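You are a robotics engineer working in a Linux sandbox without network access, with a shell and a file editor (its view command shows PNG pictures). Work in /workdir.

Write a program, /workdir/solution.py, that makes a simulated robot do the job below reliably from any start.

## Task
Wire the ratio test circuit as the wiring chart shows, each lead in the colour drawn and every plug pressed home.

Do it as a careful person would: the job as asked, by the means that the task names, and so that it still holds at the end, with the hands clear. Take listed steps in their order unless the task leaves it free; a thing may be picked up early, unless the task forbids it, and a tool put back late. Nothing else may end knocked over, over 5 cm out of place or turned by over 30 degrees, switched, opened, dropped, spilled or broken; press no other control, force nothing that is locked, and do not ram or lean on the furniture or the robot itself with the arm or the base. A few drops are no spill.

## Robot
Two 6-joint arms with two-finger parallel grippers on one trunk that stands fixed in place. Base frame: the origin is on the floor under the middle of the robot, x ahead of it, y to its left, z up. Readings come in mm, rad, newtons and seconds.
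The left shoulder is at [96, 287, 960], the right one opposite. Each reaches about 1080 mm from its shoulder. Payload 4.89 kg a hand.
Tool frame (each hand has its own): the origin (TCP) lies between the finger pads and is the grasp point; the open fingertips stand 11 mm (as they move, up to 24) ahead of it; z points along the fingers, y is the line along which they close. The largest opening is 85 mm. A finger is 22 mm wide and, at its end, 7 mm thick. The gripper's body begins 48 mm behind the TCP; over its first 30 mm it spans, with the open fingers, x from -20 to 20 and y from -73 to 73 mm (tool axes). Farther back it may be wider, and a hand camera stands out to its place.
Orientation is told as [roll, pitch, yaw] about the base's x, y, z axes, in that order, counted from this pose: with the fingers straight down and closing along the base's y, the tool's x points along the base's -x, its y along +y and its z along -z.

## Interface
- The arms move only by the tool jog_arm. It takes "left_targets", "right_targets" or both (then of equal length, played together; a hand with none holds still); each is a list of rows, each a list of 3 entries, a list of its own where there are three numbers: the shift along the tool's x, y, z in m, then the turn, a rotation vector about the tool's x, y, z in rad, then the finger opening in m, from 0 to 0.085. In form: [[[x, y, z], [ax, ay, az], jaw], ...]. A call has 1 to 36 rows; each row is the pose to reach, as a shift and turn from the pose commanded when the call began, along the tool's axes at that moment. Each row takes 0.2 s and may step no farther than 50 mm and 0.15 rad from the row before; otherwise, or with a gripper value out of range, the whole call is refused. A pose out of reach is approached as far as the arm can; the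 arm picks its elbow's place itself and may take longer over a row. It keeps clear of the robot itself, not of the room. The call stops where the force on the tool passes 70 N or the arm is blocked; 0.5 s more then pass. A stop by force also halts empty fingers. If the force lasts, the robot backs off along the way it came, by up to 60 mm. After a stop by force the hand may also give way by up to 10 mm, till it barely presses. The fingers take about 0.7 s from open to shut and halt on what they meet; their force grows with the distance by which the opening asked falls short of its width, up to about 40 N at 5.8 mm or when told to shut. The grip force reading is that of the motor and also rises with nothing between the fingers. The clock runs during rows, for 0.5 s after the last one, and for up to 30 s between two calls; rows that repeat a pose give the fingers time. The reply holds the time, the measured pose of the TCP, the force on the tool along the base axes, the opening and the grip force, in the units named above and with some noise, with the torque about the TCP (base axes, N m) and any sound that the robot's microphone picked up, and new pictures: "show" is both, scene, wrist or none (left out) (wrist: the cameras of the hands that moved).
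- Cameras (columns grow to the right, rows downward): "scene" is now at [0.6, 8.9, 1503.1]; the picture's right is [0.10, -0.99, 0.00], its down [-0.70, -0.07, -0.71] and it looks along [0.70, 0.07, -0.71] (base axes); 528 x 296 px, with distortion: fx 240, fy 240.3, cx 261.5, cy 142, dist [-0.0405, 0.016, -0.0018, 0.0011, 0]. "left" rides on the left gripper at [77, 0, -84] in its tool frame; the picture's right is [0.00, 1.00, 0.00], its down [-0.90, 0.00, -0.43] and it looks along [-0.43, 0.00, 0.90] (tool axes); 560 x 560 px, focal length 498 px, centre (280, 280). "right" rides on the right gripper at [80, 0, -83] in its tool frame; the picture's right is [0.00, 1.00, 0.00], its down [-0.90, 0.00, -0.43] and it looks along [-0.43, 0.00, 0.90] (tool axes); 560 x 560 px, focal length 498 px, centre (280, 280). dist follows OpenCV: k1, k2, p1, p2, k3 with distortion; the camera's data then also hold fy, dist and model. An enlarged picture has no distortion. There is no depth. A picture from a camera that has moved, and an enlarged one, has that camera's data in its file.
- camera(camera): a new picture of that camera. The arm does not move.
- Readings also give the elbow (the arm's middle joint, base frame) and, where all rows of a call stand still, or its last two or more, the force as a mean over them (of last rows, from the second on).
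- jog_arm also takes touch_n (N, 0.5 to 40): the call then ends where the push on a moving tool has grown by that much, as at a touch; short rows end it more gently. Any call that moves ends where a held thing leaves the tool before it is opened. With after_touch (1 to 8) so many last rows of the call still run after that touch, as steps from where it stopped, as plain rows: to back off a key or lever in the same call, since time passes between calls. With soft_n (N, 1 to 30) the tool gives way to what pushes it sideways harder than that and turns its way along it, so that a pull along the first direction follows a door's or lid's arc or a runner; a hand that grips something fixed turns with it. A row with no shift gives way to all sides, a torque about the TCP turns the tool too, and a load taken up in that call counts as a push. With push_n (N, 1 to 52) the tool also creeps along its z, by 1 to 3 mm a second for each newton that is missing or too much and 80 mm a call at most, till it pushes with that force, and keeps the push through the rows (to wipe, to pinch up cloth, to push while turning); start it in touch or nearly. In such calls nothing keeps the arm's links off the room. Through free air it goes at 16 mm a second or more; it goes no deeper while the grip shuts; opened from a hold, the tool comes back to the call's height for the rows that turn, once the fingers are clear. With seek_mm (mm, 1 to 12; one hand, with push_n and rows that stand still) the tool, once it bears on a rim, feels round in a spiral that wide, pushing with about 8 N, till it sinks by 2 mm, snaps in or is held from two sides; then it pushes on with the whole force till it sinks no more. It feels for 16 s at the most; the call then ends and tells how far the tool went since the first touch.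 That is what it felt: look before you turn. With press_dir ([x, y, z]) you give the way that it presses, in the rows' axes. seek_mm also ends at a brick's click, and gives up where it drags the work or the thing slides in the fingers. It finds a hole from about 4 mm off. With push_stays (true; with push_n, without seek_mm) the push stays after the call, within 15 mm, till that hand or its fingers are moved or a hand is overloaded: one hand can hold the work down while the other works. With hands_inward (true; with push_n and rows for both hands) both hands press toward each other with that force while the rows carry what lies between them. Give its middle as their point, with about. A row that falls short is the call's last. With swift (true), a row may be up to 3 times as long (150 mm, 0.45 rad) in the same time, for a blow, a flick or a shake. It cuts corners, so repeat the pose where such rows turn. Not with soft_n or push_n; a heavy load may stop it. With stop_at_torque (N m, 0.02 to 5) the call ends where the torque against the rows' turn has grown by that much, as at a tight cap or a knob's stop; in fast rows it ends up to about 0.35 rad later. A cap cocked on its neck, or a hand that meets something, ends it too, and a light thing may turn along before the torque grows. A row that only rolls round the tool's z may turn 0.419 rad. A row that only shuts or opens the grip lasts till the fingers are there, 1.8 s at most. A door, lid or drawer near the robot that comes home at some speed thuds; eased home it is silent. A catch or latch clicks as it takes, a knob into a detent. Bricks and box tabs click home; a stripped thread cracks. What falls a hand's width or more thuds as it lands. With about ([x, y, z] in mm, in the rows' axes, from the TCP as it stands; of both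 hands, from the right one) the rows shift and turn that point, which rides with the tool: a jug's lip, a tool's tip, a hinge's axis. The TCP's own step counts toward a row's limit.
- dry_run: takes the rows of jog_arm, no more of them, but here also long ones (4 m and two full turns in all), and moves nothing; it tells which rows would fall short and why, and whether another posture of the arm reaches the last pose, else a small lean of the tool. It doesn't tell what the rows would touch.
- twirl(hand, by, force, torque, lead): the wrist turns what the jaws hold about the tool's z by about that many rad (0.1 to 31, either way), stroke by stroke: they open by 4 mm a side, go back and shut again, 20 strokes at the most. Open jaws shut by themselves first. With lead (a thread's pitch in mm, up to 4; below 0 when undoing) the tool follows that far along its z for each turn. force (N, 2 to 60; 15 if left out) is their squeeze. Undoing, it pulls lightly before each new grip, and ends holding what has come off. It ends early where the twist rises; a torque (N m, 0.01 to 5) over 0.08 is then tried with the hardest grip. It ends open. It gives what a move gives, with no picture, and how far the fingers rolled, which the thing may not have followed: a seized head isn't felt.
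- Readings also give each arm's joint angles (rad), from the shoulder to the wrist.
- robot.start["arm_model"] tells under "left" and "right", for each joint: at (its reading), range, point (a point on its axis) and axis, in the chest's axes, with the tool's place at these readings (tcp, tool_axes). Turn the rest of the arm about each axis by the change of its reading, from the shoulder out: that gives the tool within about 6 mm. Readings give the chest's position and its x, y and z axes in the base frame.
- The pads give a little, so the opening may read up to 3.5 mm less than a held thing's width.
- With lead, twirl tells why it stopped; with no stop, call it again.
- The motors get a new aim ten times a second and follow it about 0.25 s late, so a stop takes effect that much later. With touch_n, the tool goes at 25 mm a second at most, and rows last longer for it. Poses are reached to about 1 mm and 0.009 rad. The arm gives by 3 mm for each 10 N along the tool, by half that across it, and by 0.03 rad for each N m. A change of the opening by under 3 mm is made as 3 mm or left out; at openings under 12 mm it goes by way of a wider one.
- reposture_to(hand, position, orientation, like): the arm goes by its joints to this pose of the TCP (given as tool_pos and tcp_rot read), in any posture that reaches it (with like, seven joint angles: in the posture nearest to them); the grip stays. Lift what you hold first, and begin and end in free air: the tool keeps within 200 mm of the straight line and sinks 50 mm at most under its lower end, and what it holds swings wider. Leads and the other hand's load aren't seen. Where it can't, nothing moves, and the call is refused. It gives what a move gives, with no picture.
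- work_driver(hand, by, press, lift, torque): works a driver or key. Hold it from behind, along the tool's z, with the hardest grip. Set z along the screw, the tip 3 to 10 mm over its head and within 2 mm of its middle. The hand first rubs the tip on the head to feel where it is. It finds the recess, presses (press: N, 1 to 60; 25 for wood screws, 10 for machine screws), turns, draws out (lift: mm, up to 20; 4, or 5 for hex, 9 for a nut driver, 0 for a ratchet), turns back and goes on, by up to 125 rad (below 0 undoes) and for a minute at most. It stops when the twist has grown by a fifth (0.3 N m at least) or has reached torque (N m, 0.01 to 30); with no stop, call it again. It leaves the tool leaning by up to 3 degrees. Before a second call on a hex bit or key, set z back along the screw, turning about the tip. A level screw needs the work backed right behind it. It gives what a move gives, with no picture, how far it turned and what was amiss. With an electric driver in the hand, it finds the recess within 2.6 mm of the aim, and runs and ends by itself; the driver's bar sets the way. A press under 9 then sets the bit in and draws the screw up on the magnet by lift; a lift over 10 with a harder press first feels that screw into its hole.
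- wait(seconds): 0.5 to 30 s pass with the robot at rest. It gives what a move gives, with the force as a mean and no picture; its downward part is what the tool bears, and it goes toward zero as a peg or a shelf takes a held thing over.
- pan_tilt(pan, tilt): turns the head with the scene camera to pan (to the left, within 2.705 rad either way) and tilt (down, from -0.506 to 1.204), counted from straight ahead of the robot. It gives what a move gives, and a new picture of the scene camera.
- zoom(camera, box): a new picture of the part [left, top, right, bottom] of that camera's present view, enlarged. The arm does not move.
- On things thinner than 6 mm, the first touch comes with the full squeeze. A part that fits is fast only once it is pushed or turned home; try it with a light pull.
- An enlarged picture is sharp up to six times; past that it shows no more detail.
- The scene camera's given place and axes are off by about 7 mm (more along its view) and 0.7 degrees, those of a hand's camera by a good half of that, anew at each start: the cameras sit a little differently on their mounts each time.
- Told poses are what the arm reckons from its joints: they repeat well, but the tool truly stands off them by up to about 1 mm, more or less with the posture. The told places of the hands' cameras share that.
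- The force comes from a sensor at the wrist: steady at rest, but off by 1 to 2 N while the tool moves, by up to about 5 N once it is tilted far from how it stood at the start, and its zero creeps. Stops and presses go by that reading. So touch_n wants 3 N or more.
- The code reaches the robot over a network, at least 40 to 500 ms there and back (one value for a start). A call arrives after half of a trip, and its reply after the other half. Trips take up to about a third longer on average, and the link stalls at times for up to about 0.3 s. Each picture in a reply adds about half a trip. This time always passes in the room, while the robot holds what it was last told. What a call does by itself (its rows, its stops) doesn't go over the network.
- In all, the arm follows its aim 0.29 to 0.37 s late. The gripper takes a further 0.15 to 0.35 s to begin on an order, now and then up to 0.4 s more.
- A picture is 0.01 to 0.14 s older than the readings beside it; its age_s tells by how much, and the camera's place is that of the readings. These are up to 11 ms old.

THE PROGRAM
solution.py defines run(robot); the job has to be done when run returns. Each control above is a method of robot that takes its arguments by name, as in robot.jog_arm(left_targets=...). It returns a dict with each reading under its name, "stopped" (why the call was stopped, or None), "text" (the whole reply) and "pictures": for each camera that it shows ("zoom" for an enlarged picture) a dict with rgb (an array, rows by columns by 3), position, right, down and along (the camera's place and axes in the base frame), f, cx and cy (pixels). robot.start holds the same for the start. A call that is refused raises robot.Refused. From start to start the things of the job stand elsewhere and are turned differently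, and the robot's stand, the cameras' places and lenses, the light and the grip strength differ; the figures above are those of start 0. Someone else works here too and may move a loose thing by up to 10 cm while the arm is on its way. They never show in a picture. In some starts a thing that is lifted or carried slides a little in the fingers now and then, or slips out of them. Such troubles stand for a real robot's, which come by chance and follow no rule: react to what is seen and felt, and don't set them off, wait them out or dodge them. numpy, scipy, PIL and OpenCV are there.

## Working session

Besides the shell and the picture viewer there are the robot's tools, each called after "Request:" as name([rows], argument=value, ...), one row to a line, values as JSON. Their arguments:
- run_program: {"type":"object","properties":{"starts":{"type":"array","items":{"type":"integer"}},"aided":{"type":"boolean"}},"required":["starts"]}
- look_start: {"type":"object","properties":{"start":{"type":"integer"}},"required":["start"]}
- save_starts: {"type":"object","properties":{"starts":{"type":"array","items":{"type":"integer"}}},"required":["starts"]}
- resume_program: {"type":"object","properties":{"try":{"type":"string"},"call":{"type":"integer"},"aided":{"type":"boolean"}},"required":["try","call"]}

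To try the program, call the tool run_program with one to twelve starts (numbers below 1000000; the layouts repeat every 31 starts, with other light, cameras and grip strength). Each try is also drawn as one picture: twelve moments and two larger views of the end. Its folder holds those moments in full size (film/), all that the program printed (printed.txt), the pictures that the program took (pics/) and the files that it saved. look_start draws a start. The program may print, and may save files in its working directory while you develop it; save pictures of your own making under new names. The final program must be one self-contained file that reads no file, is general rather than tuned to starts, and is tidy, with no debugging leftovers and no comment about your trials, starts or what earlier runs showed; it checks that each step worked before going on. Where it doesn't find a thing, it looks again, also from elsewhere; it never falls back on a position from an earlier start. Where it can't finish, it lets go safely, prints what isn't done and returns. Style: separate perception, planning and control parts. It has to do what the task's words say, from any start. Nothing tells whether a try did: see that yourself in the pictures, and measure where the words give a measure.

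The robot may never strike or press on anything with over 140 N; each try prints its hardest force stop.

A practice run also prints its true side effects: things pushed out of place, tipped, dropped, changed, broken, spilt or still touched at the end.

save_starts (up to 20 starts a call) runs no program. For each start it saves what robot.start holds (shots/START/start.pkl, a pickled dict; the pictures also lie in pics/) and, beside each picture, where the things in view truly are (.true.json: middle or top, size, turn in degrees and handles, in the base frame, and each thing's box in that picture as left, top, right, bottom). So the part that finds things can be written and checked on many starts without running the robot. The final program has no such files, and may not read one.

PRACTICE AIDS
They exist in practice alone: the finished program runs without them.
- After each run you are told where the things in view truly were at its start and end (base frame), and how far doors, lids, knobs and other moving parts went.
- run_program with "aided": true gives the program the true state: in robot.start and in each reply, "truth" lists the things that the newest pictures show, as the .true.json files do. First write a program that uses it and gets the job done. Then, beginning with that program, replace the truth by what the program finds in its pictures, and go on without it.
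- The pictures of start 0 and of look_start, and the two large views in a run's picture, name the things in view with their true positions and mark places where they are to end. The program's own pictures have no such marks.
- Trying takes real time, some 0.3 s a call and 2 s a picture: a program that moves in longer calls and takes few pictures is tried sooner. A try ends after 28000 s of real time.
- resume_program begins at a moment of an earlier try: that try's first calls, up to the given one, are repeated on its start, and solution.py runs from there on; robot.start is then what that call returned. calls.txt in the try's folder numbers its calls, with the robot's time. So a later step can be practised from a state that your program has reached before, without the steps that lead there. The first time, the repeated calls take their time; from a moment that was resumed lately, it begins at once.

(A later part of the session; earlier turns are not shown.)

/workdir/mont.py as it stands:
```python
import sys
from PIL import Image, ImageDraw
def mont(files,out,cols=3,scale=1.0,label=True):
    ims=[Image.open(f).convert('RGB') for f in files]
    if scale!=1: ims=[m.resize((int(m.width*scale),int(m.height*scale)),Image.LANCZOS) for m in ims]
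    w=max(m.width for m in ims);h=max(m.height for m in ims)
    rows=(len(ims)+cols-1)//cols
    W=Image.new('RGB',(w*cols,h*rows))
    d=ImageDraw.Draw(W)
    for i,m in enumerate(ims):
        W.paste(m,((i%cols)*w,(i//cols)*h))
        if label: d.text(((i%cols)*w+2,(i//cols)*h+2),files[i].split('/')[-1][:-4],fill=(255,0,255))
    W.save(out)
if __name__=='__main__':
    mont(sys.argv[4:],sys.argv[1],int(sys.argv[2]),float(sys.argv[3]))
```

Request:
run_program(starts=[0,31], aided=true)

```text
start 0: the program ran to its end; ended at 43 s after 38 calls; force stops 0; side effects: none; picture: runs/006_start0/film.png
truly, at the start (base frame, mm): red patch lead middle [781.0, 450.0, 744.0]; red test plug middle [830.0, 344.0, 746.0], turned -165.0 degrees; red test plug middle [819.0, 335.0, 746.0], turned -155.0 degrees; black patch lead middle [567.0, 349.0, 735.0]; black test plug middle [647.0, 199.0, 746.0], turned -159.0 degrees; black test plug middle [606.0, 184.0, 746.0], turned -159.0 degrees; red patch lead middle [700.0, -251.0, 744.0]; red test plug middle [684.0, -132.0, 746.0], turned -1.0 degrees; red test plug middle [727.0, -133.0, 747.0], turned -3.0 degrees; blue patch lead middle [754.0, 118.0, 743.0]; blue test plug middle [824.0, 20.0, 746.0], turned -153.0 degrees; blue test plug middle [785.0, 0.0, 746.0], turned -153.0 degrees; blue patch lead middle [742.0, 449.0, 744.0]; blue test plug middle [738.0, 326.0, 746.0], turned 168.0 degrees; blue test plug middle [696.0, 340.0, 746.0], turned 168.0 degrees; yellow patch lead middle [750.0, -201.0, 743.0]
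truly, at the end (base frame, mm): red patch lead middle [784.0, 445.0, 746.0]; red test plug middle [834.0, 339.0, 746.0], turned -162.0 degrees; red test plug middle [820.0, 330.0, 746.0], turned -161.0 degrees; black patch lead middle [567.0, 349.0, 735.0]; black test plug middle [647.0, 199.0, 746.0], turned -159.0 degrees; black test plug middle [606.0, 184.0, 746.0], turned -159.0 degrees; red patch lead middle [700.0, -251.0, 744.0]; red test plug middle [684.0, -132.0, 746.0], turned -1.0 degrees; red test plug middle [727.0, -133.0, 747.0], turned -3.0 degrees; blue patch lead middle [754.0, 118.0, 743.0]; blue test plug middle [824.0, 20.0, 746.0], turned -153.0 degrees; blue test plug middle [785.0, 0.0, 746.0], turned -153.0 degrees; blue patch lead middle [745.0, 450.0, 751.0]; blue test plug middle [858.0, 390.0, 780.0], turned -90.0 degrees; blue test plug middle [696.0, 338.0, 746.0], turned 173.0 degrees; yellow patch lead middle [750.0, -201.0, 743.0]
  TRUE {'name': 'blue test plug', 'centre': [738.0, 326.0, 756.0], 'size': [13.0, 13.0, 50.0], 'yaw': 168.0, 'tilt': 90, 'foot_top_z': [750.0, 763.0]}
left t 17.1 err [-0.1  -0.71  0.31] [-0.03  0.01  0.07] F [-0.2, -0.6, -0.4] T [0.07, -0.05, -0.02] open 12.8 39.6 None
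   TRUE {'name': 'blue test plug', 'centre': [739.0, 325.0, 817.0], 'size': [13.0, 13.0, 50.0], 'yaw': 168.0, 'tilt': 90, 'foot_top_z': [811.0, 824.0]}
left t 21.0 err [0.31 0.35 0.85] [ 0.11 -0.08 -0.27] F [-0.5, -0.5, 0.2] T [0.05, -0.08, -0.01] open 13.3 39.4 None
left t 22.4 err [ 0.11 -0.25  0.15] [ 0.11 -0.2   0.13] F [-0.5, -0.5, 0.2] T [0.05, -0.08, -0.01] open 13.3 40.0 None
   TRUE {'name': 'blue test plug', 'centre': [837.0, 389.0, 781.0], 'size': [13.0, 13.0, 50.0], 'yaw': -90.0, 'tilt': 90, 'foot_top_z': [775.0, 788.0]}
left t 24.8 err [-0.69  0.35 -0.55] [0.11 0.03 0.25] F [-2.8, 0.8, -0.7] T [0.0, -0.02, 0.01] open 13.3 39.8 None
['t: 24.8']
left t 26.4 err [ 0.11  1.05 -0.95] [-0.28  0.26 -0.05] F [-3.5, 2.6, -2.6] T [0.1, 0.09, 0.09] open 13.3 40.1 None
['t: 26.4']
left t 28.0 err [-1.09  0.55 -0.85] [-0.    0.32  0.23] F [-4.8, 3.4, -3.9] T [0.16, 0.21, 0.13] open 12.8 39.9 None
['t: 28.0']
left t 29.7 err [ 0.41  0.55 -0.95] [0.39 0.03 0.18] F [-4.2, 5.8, -5.3] T [0.1, 0.3, 0.19] open 12.8 39.3 None
['t: 29.7']
left t 31.3 err [-0.79  0.65 -0.85] [-0.11  0.43  0.27] F [-6.3, 8.3, -7.1] T [0.23, 0.29, 0.26] open 12.8 40.0 None
['t: 31.3']
left t 33.0 err [-1.99  0.75 -0.75] [ 0.23  0.32 -0.08] F [-13.2, 9.7, -7.2] T [0.3, 0.38, 0.28] open 12.8 40.0 None
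['t: 33.0']
left t 34.8 err [-0.29  0.75 -1.15] [-0.11 -0.2  -0.19] F [-11.7, 10.6, -8.9] T [0.29, 0.48, 0.35] open 13.3 39.3 None
['t: 34.8', 'heard: snap']
left t 36.4 err [-2.19  0.55 -0.85] [ 0.11  0.37 -0.1 ] F [-19.6, 12.3, -9.6] T [0.25, 0.51, 0.23] open 13.3 40.0 None
['t: 36.4']
left t 38.1 err [-4.19  0.55 -0.75] [0.11 0.6  0.02] F [-33.0, 14.0, -9.8] T [0.34, 0.62, 0.18] open 13.3 39.6 None
['t: 38.1']
   TRUE {'name': 'blue test plug', 'centre': [858.0, 390.0, 780.0], 'size': [13.0, 13.0, 50.0], 'yaw': -90.0, 'tilt': 89, 'foot_top_z': [773.0, 787.0]}
left t 41.7 err [0.  0.1 0. ] [0. 0. 0.] F [-0.3, -0.7, 0.5] T [0.09, -0.02, 0.0] open 24.0 0.0 None
left t 42.9 err [ 7.6 -5.7  7.2] [-0.8  -2.12 -0.55] F [-0.5, -0.6, 0.5] T [0.08, -0.06, -0.04] open 23.6 0.1 None
   TRUE {'name': 'blue test plug', 'centre': [858.0, 390.0, 780.0], 'size': [13.0, 13.0, 50.0], 'yaw': -90.0, 'tilt': 90, 'foot_top_z': [773.0, 787.0]}

start 31: the program ran to its end; ended at 40 s after 38 calls; force stops 0; side effects: none; picture: runs/006_start31/film.png
truly, at the start (base frame, mm): red patch lead middle [781.0, 450.0, 744.0]; red test plug middle [830.0, 344.0, 746.0], turned -165.0 degrees; red test plug middle [819.0, 335.0, 746.0], turned -155.0 degrees; black patch lead middle [567.0, 349.0, 735.0]; black test plug middle [647.0, 199.0, 746.0], turned -159.0 degrees; black test plug middle [606.0, 184.0, 746.0], turned -159.0 degrees; red patch lead middle [700.0, -251.0, 744.0]; red test plug middle [684.0, -132.0, 746.0], turned -1.0 degrees; red test plug middle [727.0, -133.0, 747.0], turned -3.0 degrees; blue patch lead middle [754.0, 118.0, 743.0]; blue test plug middle [824.0, 20.0, 746.0], turned -153.0 degrees; blue test plug middle [785.0, 0.0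, 746.0], turned -153.0 degrees; blue patch lead middle [742.0, 449.0, 744.0]; blue test plug middle [738.0, 326.0, 746.0], turned 168.0 degrees; blue test plug middle [696.0, 340.0, 746.0], turned 168.0 degrees; yellow patch lead middle [750.0, -201.0, 743.0]
truly, at the end (base frame, mm): red patch lead middle [785.0, 446.0, 746.0]; red test plug middle [834.0, 339.0, 746.0], turned -163.0 degrees; red test plug middle [820.0, 330.0, 746.0], turned -162.0 degrees; black patch lead middle [567.0, 349.0, 735.0]; black test plug middle [647.0, 199.0, 746.0], turned -159.0 degrees; black test plug middle [606.0, 184.0, 746.0], turned -159.0 degrees; red patch lead middle [700.0, -251.0, 744.0]; red test plug middle [684.0, -132.0, 746.0], turned -1.0 degrees; red test plug middle [727.0, -133.0, 747.0], turned -3.0 degrees; blue patch lead middle [754.0, 118.0, 743.0]; blue test plug middle [824.0, 20.0, 746.0], turned -153.0 degrees; blue test plug middle [785.0, 0.0, 746.0], turned -153.0 degrees; blue patch lead middle [746.0, 450.0, 751.0]; blue test plug middle [858.0, 390.0, 780.0], turned -90.0 degrees; blue test plug middle [696.0, 339.0, 746.0], turned 172.0 degrees; yellow patch lead middle [750.0, -201.0, 743.0]
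blue test plug', 'centre': [740.0, 326.0, 757.0], 'size': [13.0, 13.0, 50.0], 'yaw': 168.0, 'tilt': 90, 'foot_top_z': [751.0, 764.0]}
left t 16.1 err [-0.2   0.39  0.01] [-0.22 -0.07 -0.08] F [-0.2, 0.6, -0.5] T [-0.08, 0.0, -0.01] open 12.9 38.9 None
   TRUE {'name': 'blue test plug', 'centre': [739.0, 326.0, 817.0], 'size': [13.0, 13.0, 50.0], 'yaw': 168.0, 'tilt': 90, 'foot_top_z': [810.0, 824.0]}
left t 19.8 err [ 0.51  0.15 -0.15] [0.28 0.2  0.28] F [0.0, 0.2, -0.3] T [-0.03, -0.02, -0.02] open 13.3 38.9 None
left t 21.2 err [ 0.01 -0.35 -0.25] [ 0.11 -0.2  -0.27] F [-0.2, 0.9, -0.1] T [-0.12, -0.02, -0.03] open 13.3 38.5 None
   TRUE {'name': 'blue test plug', 'centre': [838.0, 389.0, 781.0], 'size': [13.0, 13.0, 50.0], 'yaw': -91.0, 'tilt': 90, 'foot_top_z': [775.0, 788.0]}
left t 23.2 err [-1.49  0.05 -0.45] [-0.51  0.26  0.2 ] F [-3.1, 0.7, -0.8] T [-0.09, 0.06, -0.02] open 13.3 38.5 None
['t: 23.2']
left t 24.8 err [-0.19  0.15 -1.05] [0.11 0.37 0.25] F [-4.3, 1.3, -3.6] T [-0.05, 0.15, 0.0] open 13.3 38.8 None
['t: 24.8']
left t 26.3 err [-1.29  0.25 -1.15] [ 0.28  0.2  -0.24] F [-7.3, 1.4, -5.0] T [-0.04, 0.27, 0.02] open 12.9 38.7 None
['t: 26.3']
left t 28.0 err [ 1.21  0.25 -1.05] [-0.06 -0.03 -0.12] F [-4.3, 2.1, -7.1] T [-0.1, 0.27, 0.02] open 12.9 39.0 None
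['t: 28.0']
left t 29.5 err [-1.29  0.25 -0.85] [-0.11  0.32 -0.13] F [-6.9, 2.3, -8.2] T [-0.12, 0.34, 0.02] open 12.9 38.0 None
['t: 29.5']
left t 31.2 err [-2.69  0.25 -0.65] [-0.11  0.6   0.21] F [-13.3, 1.7, -8.6] T [-0.06, 0.42, 0.01] open 12.9 38.5 None
['t: 31.2']
left t 33.0 err [-0.89  0.15 -1.15] [0.   0.09 0.  ] F [-16.6, 3.6, -9.5] T [0.02, 0.53, 0.06] open 12.9 38.6 None
['t: 33.0', 'heard: snap']
left t 34.5 err [-2.79  0.25 -1.05] [0.   0.32 0.  ] F [-27.1, 3.1, -9.8] T [-0.04, 0.51, 0.04] open 12.9 38.6 None
['t: 34.5']
left t 36.2 err [-3.39 -0.05 -0.55] [0.4  0.6  0.07] F [-38.0, 4.1, -9.6] T [0.0, 0.73, -0.01] open 12.9 39.3 None
['t: 36.2']
   TRUE {'name': 'blue test plug', 'centre': [858.0, 390.0, 780.0], 'size': [13.0, 13.0, 50.0], 'yaw': -90.0, 'tilt': 89, 'foot_top_z': [773.0, 787.0]}
left t 38.6 err [ 5.9 -0.5  4.4] [-0.06 -0.97  0.1 ] F [-19.7, 2.3, -5.5] T [-0.01, 0.41, 0.03] open 24.1 0.1 None
left t 39.7 err [ 3.8 -0.8  3.6] [-0.   -1.95 -0.  ] F [-0.1, 0.6, 0.0] T [-0.09, -0.03, -0.03] open 23.7 0.2 None
   TRUE {'name': 'blue test plug', 'centre': [858.0, 390.0, 780.0], 'size': [13.0, 13.0, 50.0], 'yaw': -90.0, 'tilt': 90, 'foot_top_z': [774.0, 787.0]}
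```

```bash
cd /workdir; for d in runs/006* runs/007*; do echo $d; cat $d/printed.txt | cut -c1-200 | grep -v "^\['t: [0-9.]*'\]"; done
```

```text
runs/006_start0
right t 2.0 err [-0.1  0.4 -0.4] [-0.11  0.11  0.  ] F [0.3, -0.5, 0.8] T [0.07, 0.02, 0.0] open 85.2 0.1 None
right t 5.4 err [ 0.7 -0.5  1.4] [-0.06 -0.2   0.13] F [-0.2, -0.6, 0.2] T [0.06, -0.01, 0.02] open 85.2 0.0 None
left t 8.9 err [ 0.2   0.19 -0.19] [-0.    0.12  0.11] F [0.3, 0.5, 0.3] T [-0.07, 0.03, -0.02] open 26.0 0.0 None
left t 10.3 err [-0.1  -0.81  0.51] [-0.    0.12  0.17] F [0.1, -0.5, 1.0] T [0.11, 0.01, -0.02] open 26.0 0.0 None
left t 11.7 err [-0.2   0.29  0.21] [ 0.03 -0.01 -0.39] F [-0.3, -0.5, 0.9] T [0.09, -0.05, 0.0] open 26.0 0.1 None
left t 13.6 err [ 0.7   0.39 -0.29] [-0.03  0.01  0.07] F [0.5, -0.1, 2.1] T [0.01, -0.03, -0.03] open 13.3 40.1 None
   TRUE {'name': 'blue test plug', 'centre': [739.0, 326.0, 747.0], 'size': [13.0, 13.0, 50.0], 'yaw': 168.0, 'tilt': 90, 'foot_top_z': [740.0, 753.0]}
left t 15.3 err [-0.6   0.19 -0.79] [-0.03  0.01  0.07] F [0.3, 0.6, 0.0] T [-0.06, 0.02, -0.06] open 12.8 40.0 None
   TRUE {'name': 'blue test plug', 'centre': [738.0, 326.0, 756.0], 'size': [13.0, 13.0, 50.0], 'yaw': 168.0, 'tilt': 90, 'foot_top_z': [750.0, 763.0]}
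left t 17.1 err [-0.1  -0.71  0.31] [-0.03  0.01  0.07] F [-0.2, -0.6, -0.4] T [0.07, -0.05, -0.02] open 12.8 39.6 None
   TRUE {'name': 'blue test plug', 'centre': [739.0, 325.0, 817.0], 'size': [13.0, 13.0, 50.0], 'yaw': 168.0, 'tilt': 90, 'foot_top_z': [811.0, 824.0]}
left t 21.0 err [0.31 0.35 0.85] [ 0.11 -0.08 -0.27] F [-0.5, -0.5, 0.2] T [0.05, -0.08, -0.01] open 13.3 39.4 None
left t 22.4 err [ 0.11 -0.25  0.15] [ 0.11 -0.2   0.13] F [-0.5, -0.5, 0.2] T [0.05, -0.08, -0.01] open 13.3 40.0 None
   TRUE {'name': 'blue test plug', 'centre': [837.0, 389.0, 781.0], 'size': [13.0, 13.0, 50.0], 'yaw': -90.0, 'tilt': 90, 'foot_top_z': [775.0, 788.0]}
left t 24.8 err [-0.69  0.35 -0.55] [0.11 0.03 0.25] F [-2.8, 0.8, -0.7] T [0.0, -0.02, 0.01] open 13.3 39.8 None
left t 26.4 err [ 0.11  1.05 -0.95] [-0.28  0.26 -0.05] F [-3.5, 2.6, -2.6] T [0.1, 0.09, 0.09] open 13.3 40.1 None
left t 28.0 err [-1.09  0.55 -0.85] [-0.    0.32  0.23] F [-4.8, 3.4, -3.9] T [0.16, 0.21, 0.13] open 12.8 39.9 None
left t 29.7 err [ 0.41  0.55 -0.95] [0.39 0.03 0.18] F [-4.2, 5.8, -5.3] T [0.1, 0.3, 0.19] open 12.8 39.3 None
left t 31.3 err [-0.79  0.65 -0.85] [-0.11  0.43  0.27] F [-6.3, 8.3, -7.1] T [0.23, 0.29, 0.26] open 12.8 40.0 None
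left t 33.0 err [-1.99  0.75 -0.75] [ 0.23  0.32 -0.08] F [-13.2, 9.7, -7.2] T [0.3, 0.38, 0.28] open 12.8 40.0 None
left t 34.8 err [-0.29  0.75 -1.15] [-0.11 -0.2  -0.19] F [-11.7, 10.6, -8.9] T [0.29, 0.48, 0.35] open 13.3 39.3 None
['t: 34.8', 'heard: snap']
left t 36.4 err [-2.19  0.55 -0.85] [ 0.11  0.37 -0.1 ] F [-19.6, 12.3, -9.6] T [0.25, 0.51, 0.23] open 13.3 40.0 None
left t 38.1 err [-4.19  0.55 -0.75] [0.11 0.6  0.02] F [-33.0, 14.0, -9.8] T [0.34, 0.62, 0.18] open 13.3 39.6 None
   TRUE {'name': 'blue test plug', 'centre': [858.0, 390.0, 780.0], 'size': [13.0, 13.0, 50.0], 'yaw': -90.0, 'tilt': 89, 'foot_top_z': [773.0, 787.0]}
left t 41.7 err [0.  0.1 0. ] [0. 0. 0.] F [-0.3, -0.7, 0.5] T [0.09, -0.02, 0.0] open 24.0 0.0 None
left t 42.9 err [ 7.6 -5.7  7.2] [-0.8  -2.12 -0.55] F [-0.5, -0.6, 0.5] T [0.08, -0.06, -0.04] open 23.6 0.1 None
   TRUE {'name': 'blue test plug', 'centre': [858.0, 390.0, 780.0], 'size': [13.0, 13.0, 50.0], 'yaw': -90.0, 'tilt': 90, 'foot_top_z': [773.0, 787.0]}
runs/006_start31
right t 1.9 err [ 0.4 -0.2 -0.1] [ 0.    0.11 -0.11] F [-0.1, -0.3, -0.2] T [0.04, -0.02, 0.01] open 85.1 0.0 None
right t 5.4 err [-0.7  0.2  0.3] [-0.11 -0.19  0.18] F [-0.3, 0.2, -3.3] T [0.32, -0.1, -0.03] open 85.1 0.0 None
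left t 8.9 err [-0.4  -0.41 -0.59] [-0.08  0.02 -0.22] F [-0.2, 0.2, -0.2] T [-0.04, -0.02, 0.0] open 25.5 0.0 None
left t 10.1 err [-0.4   0.49  0.41] [-0.19  0.04 -0.1 ] F [-0.2, 0.3, 0.2] T [-0.04, -0.02, 0.01] open 25.5 0.1 None
left t 11.4 err [0.6  0.39 0.01] [0.33 0.05 0.39] F [0.1, 0.3, -0.1] T [-0.03, 0.03, 0.0] open 25.5 0.0 None
left t 13.2 err [-0.3  -0.41 -0.39] [-0.22 -0.07 -0.08] F [-0.2, 0.5, -0.1] T [-0.04, -0.01, 0.0] open 12.9 38.7 None
   TRUE {'name': 'blue test plug', 'centre': [739.0, 326.0, 747.0], 'size': [13.0, 13.0, 50.0], 'yaw': 168.0, 'tilt': 90, 'foot_top_z': [740.0, 753.0]}
left t 14.7 err [0.1  0.19 0.61] [ 0.33  0.04 -0.12] F [-0.2, 0.3, -0.6] T [-0.02, -0.02, -0.01] open 12.9 38.5 None
   TRUE {'name': 'blue test plug', 'centre': [740.0, 326.0, 757.0], 'size': [13.0, 13.0, 50.0], 'yaw': 168.0, 'tilt': 90, 'foot_top_z': [751.0, 764.0]}
left t 16.1 err [-0.2   0.39  0.01] [-0.22 -0.07 -0.08] F [-0.2, 0.6, -0.5] T [-0.08, 0.0, -0.01] open 12.9 38.9 None
   TRUE {'name': 'blue test plug', 'centre': [739.0, 326.0, 817.0], 'size': [13.0, 13.0, 50.0], 'yaw': 168.0, 'tilt': 90, 'foot_top_z': [810.0, 824.0]}
left t 19.8 err [ 0.51  0.15 -0.15] [0.28 0.2  0.28] F [0.0, 0.2, -0.3] T [-0.03, -0.02, -0.02] open 13.3 38.9 None
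left t 21.2 err [ 0.01 -0.35 -0.25] [ 0.11 -0.2  -0.27] F [-0.2, 0.9, -0.1] T [-0.12, -0.02, -0.03] open 13.3 38.5 None
   TRUE {'name': 'blue test plug', 'centre': [838.0, 389.0, 781.0], 'size': [13.0, 13.0, 50.0], 'yaw': -91.0, 'tilt': 90, 'foot_top_z': [775.0, 788.0]}
left t 23.2 err [-1.49  0.05 -0.45] [-0.51  0.26  0.2 ] F [-3.1, 0.7, -0.8] T [-0.09, 0.06, -0.02] open 13.3 38.5 None
left t 24.8 err [-0.19  0.15 -1.05] [0.11 0.37 0.25] F [-4.3, 1.3, -3.6] T [-0.05, 0.15, 0.0] open 13.3 38.8 None
left t 26.3 err [-1.29  0.25 -1.15] [ 0.28  0.2  -0.24] F [-7.3, 1.4, -5.0] T [-0.04, 0.27, 0.02] open 12.9 38.7 None
left t 28.0 err [ 1.21  0.25 -1.05] [-0.06 -0.03 -0.12] F [-4.3, 2.1, -7.1] T [-0.1, 0.27, 0.02] open 12.9 39.0 None
left t 29.5 err [-1.29  0.25 -0.85] [-0.11  0.32 -0.13] F [-6.9, 2.3, -8.2] T [-0.12, 0.34, 0.02] open 12.9 38.0 None
left t 31.2 err [-2.69  0.25 -0.65] [-0.11  0.6   0.21] F [-13.3, 1.7, -8.6] T [-0.06, 0.42, 0.01] open 12.9 38.5 None
left t 33.0 err [-0.89  0.15 -1.15] [0.   0.09 0.  ] F [-16.6, 3.6, -9.5] T [0.02, 0.53, 0.06] open 12.9 38.6 None
['t: 33.0', 'heard: snap']
left t 34.5 err [-2.79  0.25 -1.05] [0.   0.32 0.  ] F [-27.1, 3.1, -9.8] T [-0.04, 0.51, 0.04] open 12.9 38.6 None
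left t 36.2 err [-3.39 -0.05 -0.55] [0.4  0.6  0.07] F [-38.0, 4.1, -9.6] T [0.0, 0.73, -0.01] open 12.9 39.3 None
   TRUE {'name': 'blue test plug', 'centre': [858.0, 390.0, 780.0], 'size': [13.0, 13.0, 50.0], 'yaw': -90.0, 'tilt': 89, 'foot_top_z': [773.0, 787.0]}
left t 38.6 err [ 5.9 -0.5  4.4] [-0.06 -0.97  0.1 ] F [-19.7, 2.3, -5.5] T [-0.01, 0.41, 0.03] open 24.1 0.1 None
left t 39.7 err [ 3.8 -0.8  3.6] [-0.   -1.95 -0.  ] F [-0.1, 0.6, 0.0] T [-0.09, -0.03, -0.03] open 23.7 0.2 None
   TRUE {'name': 'blue test plug', 'centre': [858.0, 390.0, 780.0], 'size': [13.0, 13.0, 50.0], 'yaw': -90.0, 'tilt': 90, 'foot_top_z': [774.0, 787.0]}
runs/007*cat: 'runs/007*/printed.txt': No such file or directory
```

```bash
cd /workdir; ls runs/006_start0/pics/*.png | tail -n +4 | tr '\n' ' '; python3 mont.py tmp/a.png 3 1 $(ls runs/006_start0/pics/*.png | tail -n +4 | sed -n '4p;7p;9p;11p;13p;14p;15p;16p;17p'); tail -25 runs/006_start0/calls.txt
```

```text
runs/006_start0/pics/005_left.png runs/006_start0/pics/009_left.png runs/006_start0/pics/011_zoom.png runs/006_start0/pics/012_zoom.png runs/006_start0/pics/014_zoom.png runs/006_start0/pics/017_zoom.png runs/006_start0/pics/018_zoom.png runs/006_start0/pics/022_zoom.png runs/006_start0/pics/023_zoom.png runs/006_start0/pics/024_right.png runs/006_start0/pics/025_zoom.png runs/006_start0/pics/038_zoom.png runs/006_start0/pics/039_zoom.png runs/006_start0/pics/040_zoom.png runs/006_start0/pics/043_left.png runs/006_start0/pics/044_zoom.png runs/006_start0/pics/045_zoom.png 14 17.2 s zoom
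15 17.3 s zoom
16 21.0 s jog_arm
17 22.4 s jog_arm
18 22.5 s zoom
19 22.6 s zoom
20 22.8 s camera
21 22.9 s zoom
22 24.8 s jog_arm
23 26.4 s jog_arm
24 28.0 s jog_arm
25 29.7 s jog_arm
26 31.3 s jog_arm
27 33.0 s jog_arm
28 34.8 s jog_arm
29 36.4 s jog_arm
30 38.1 s jog_arm
31 38.2 s zoom
32 38.4 s zoom
33 38.6 s zoom
34 41.7 s jog_arm
35 42.9 s jog_arm
36 43.0 s camera
37 43.1 s zoom
38 43.3 s zoom
```

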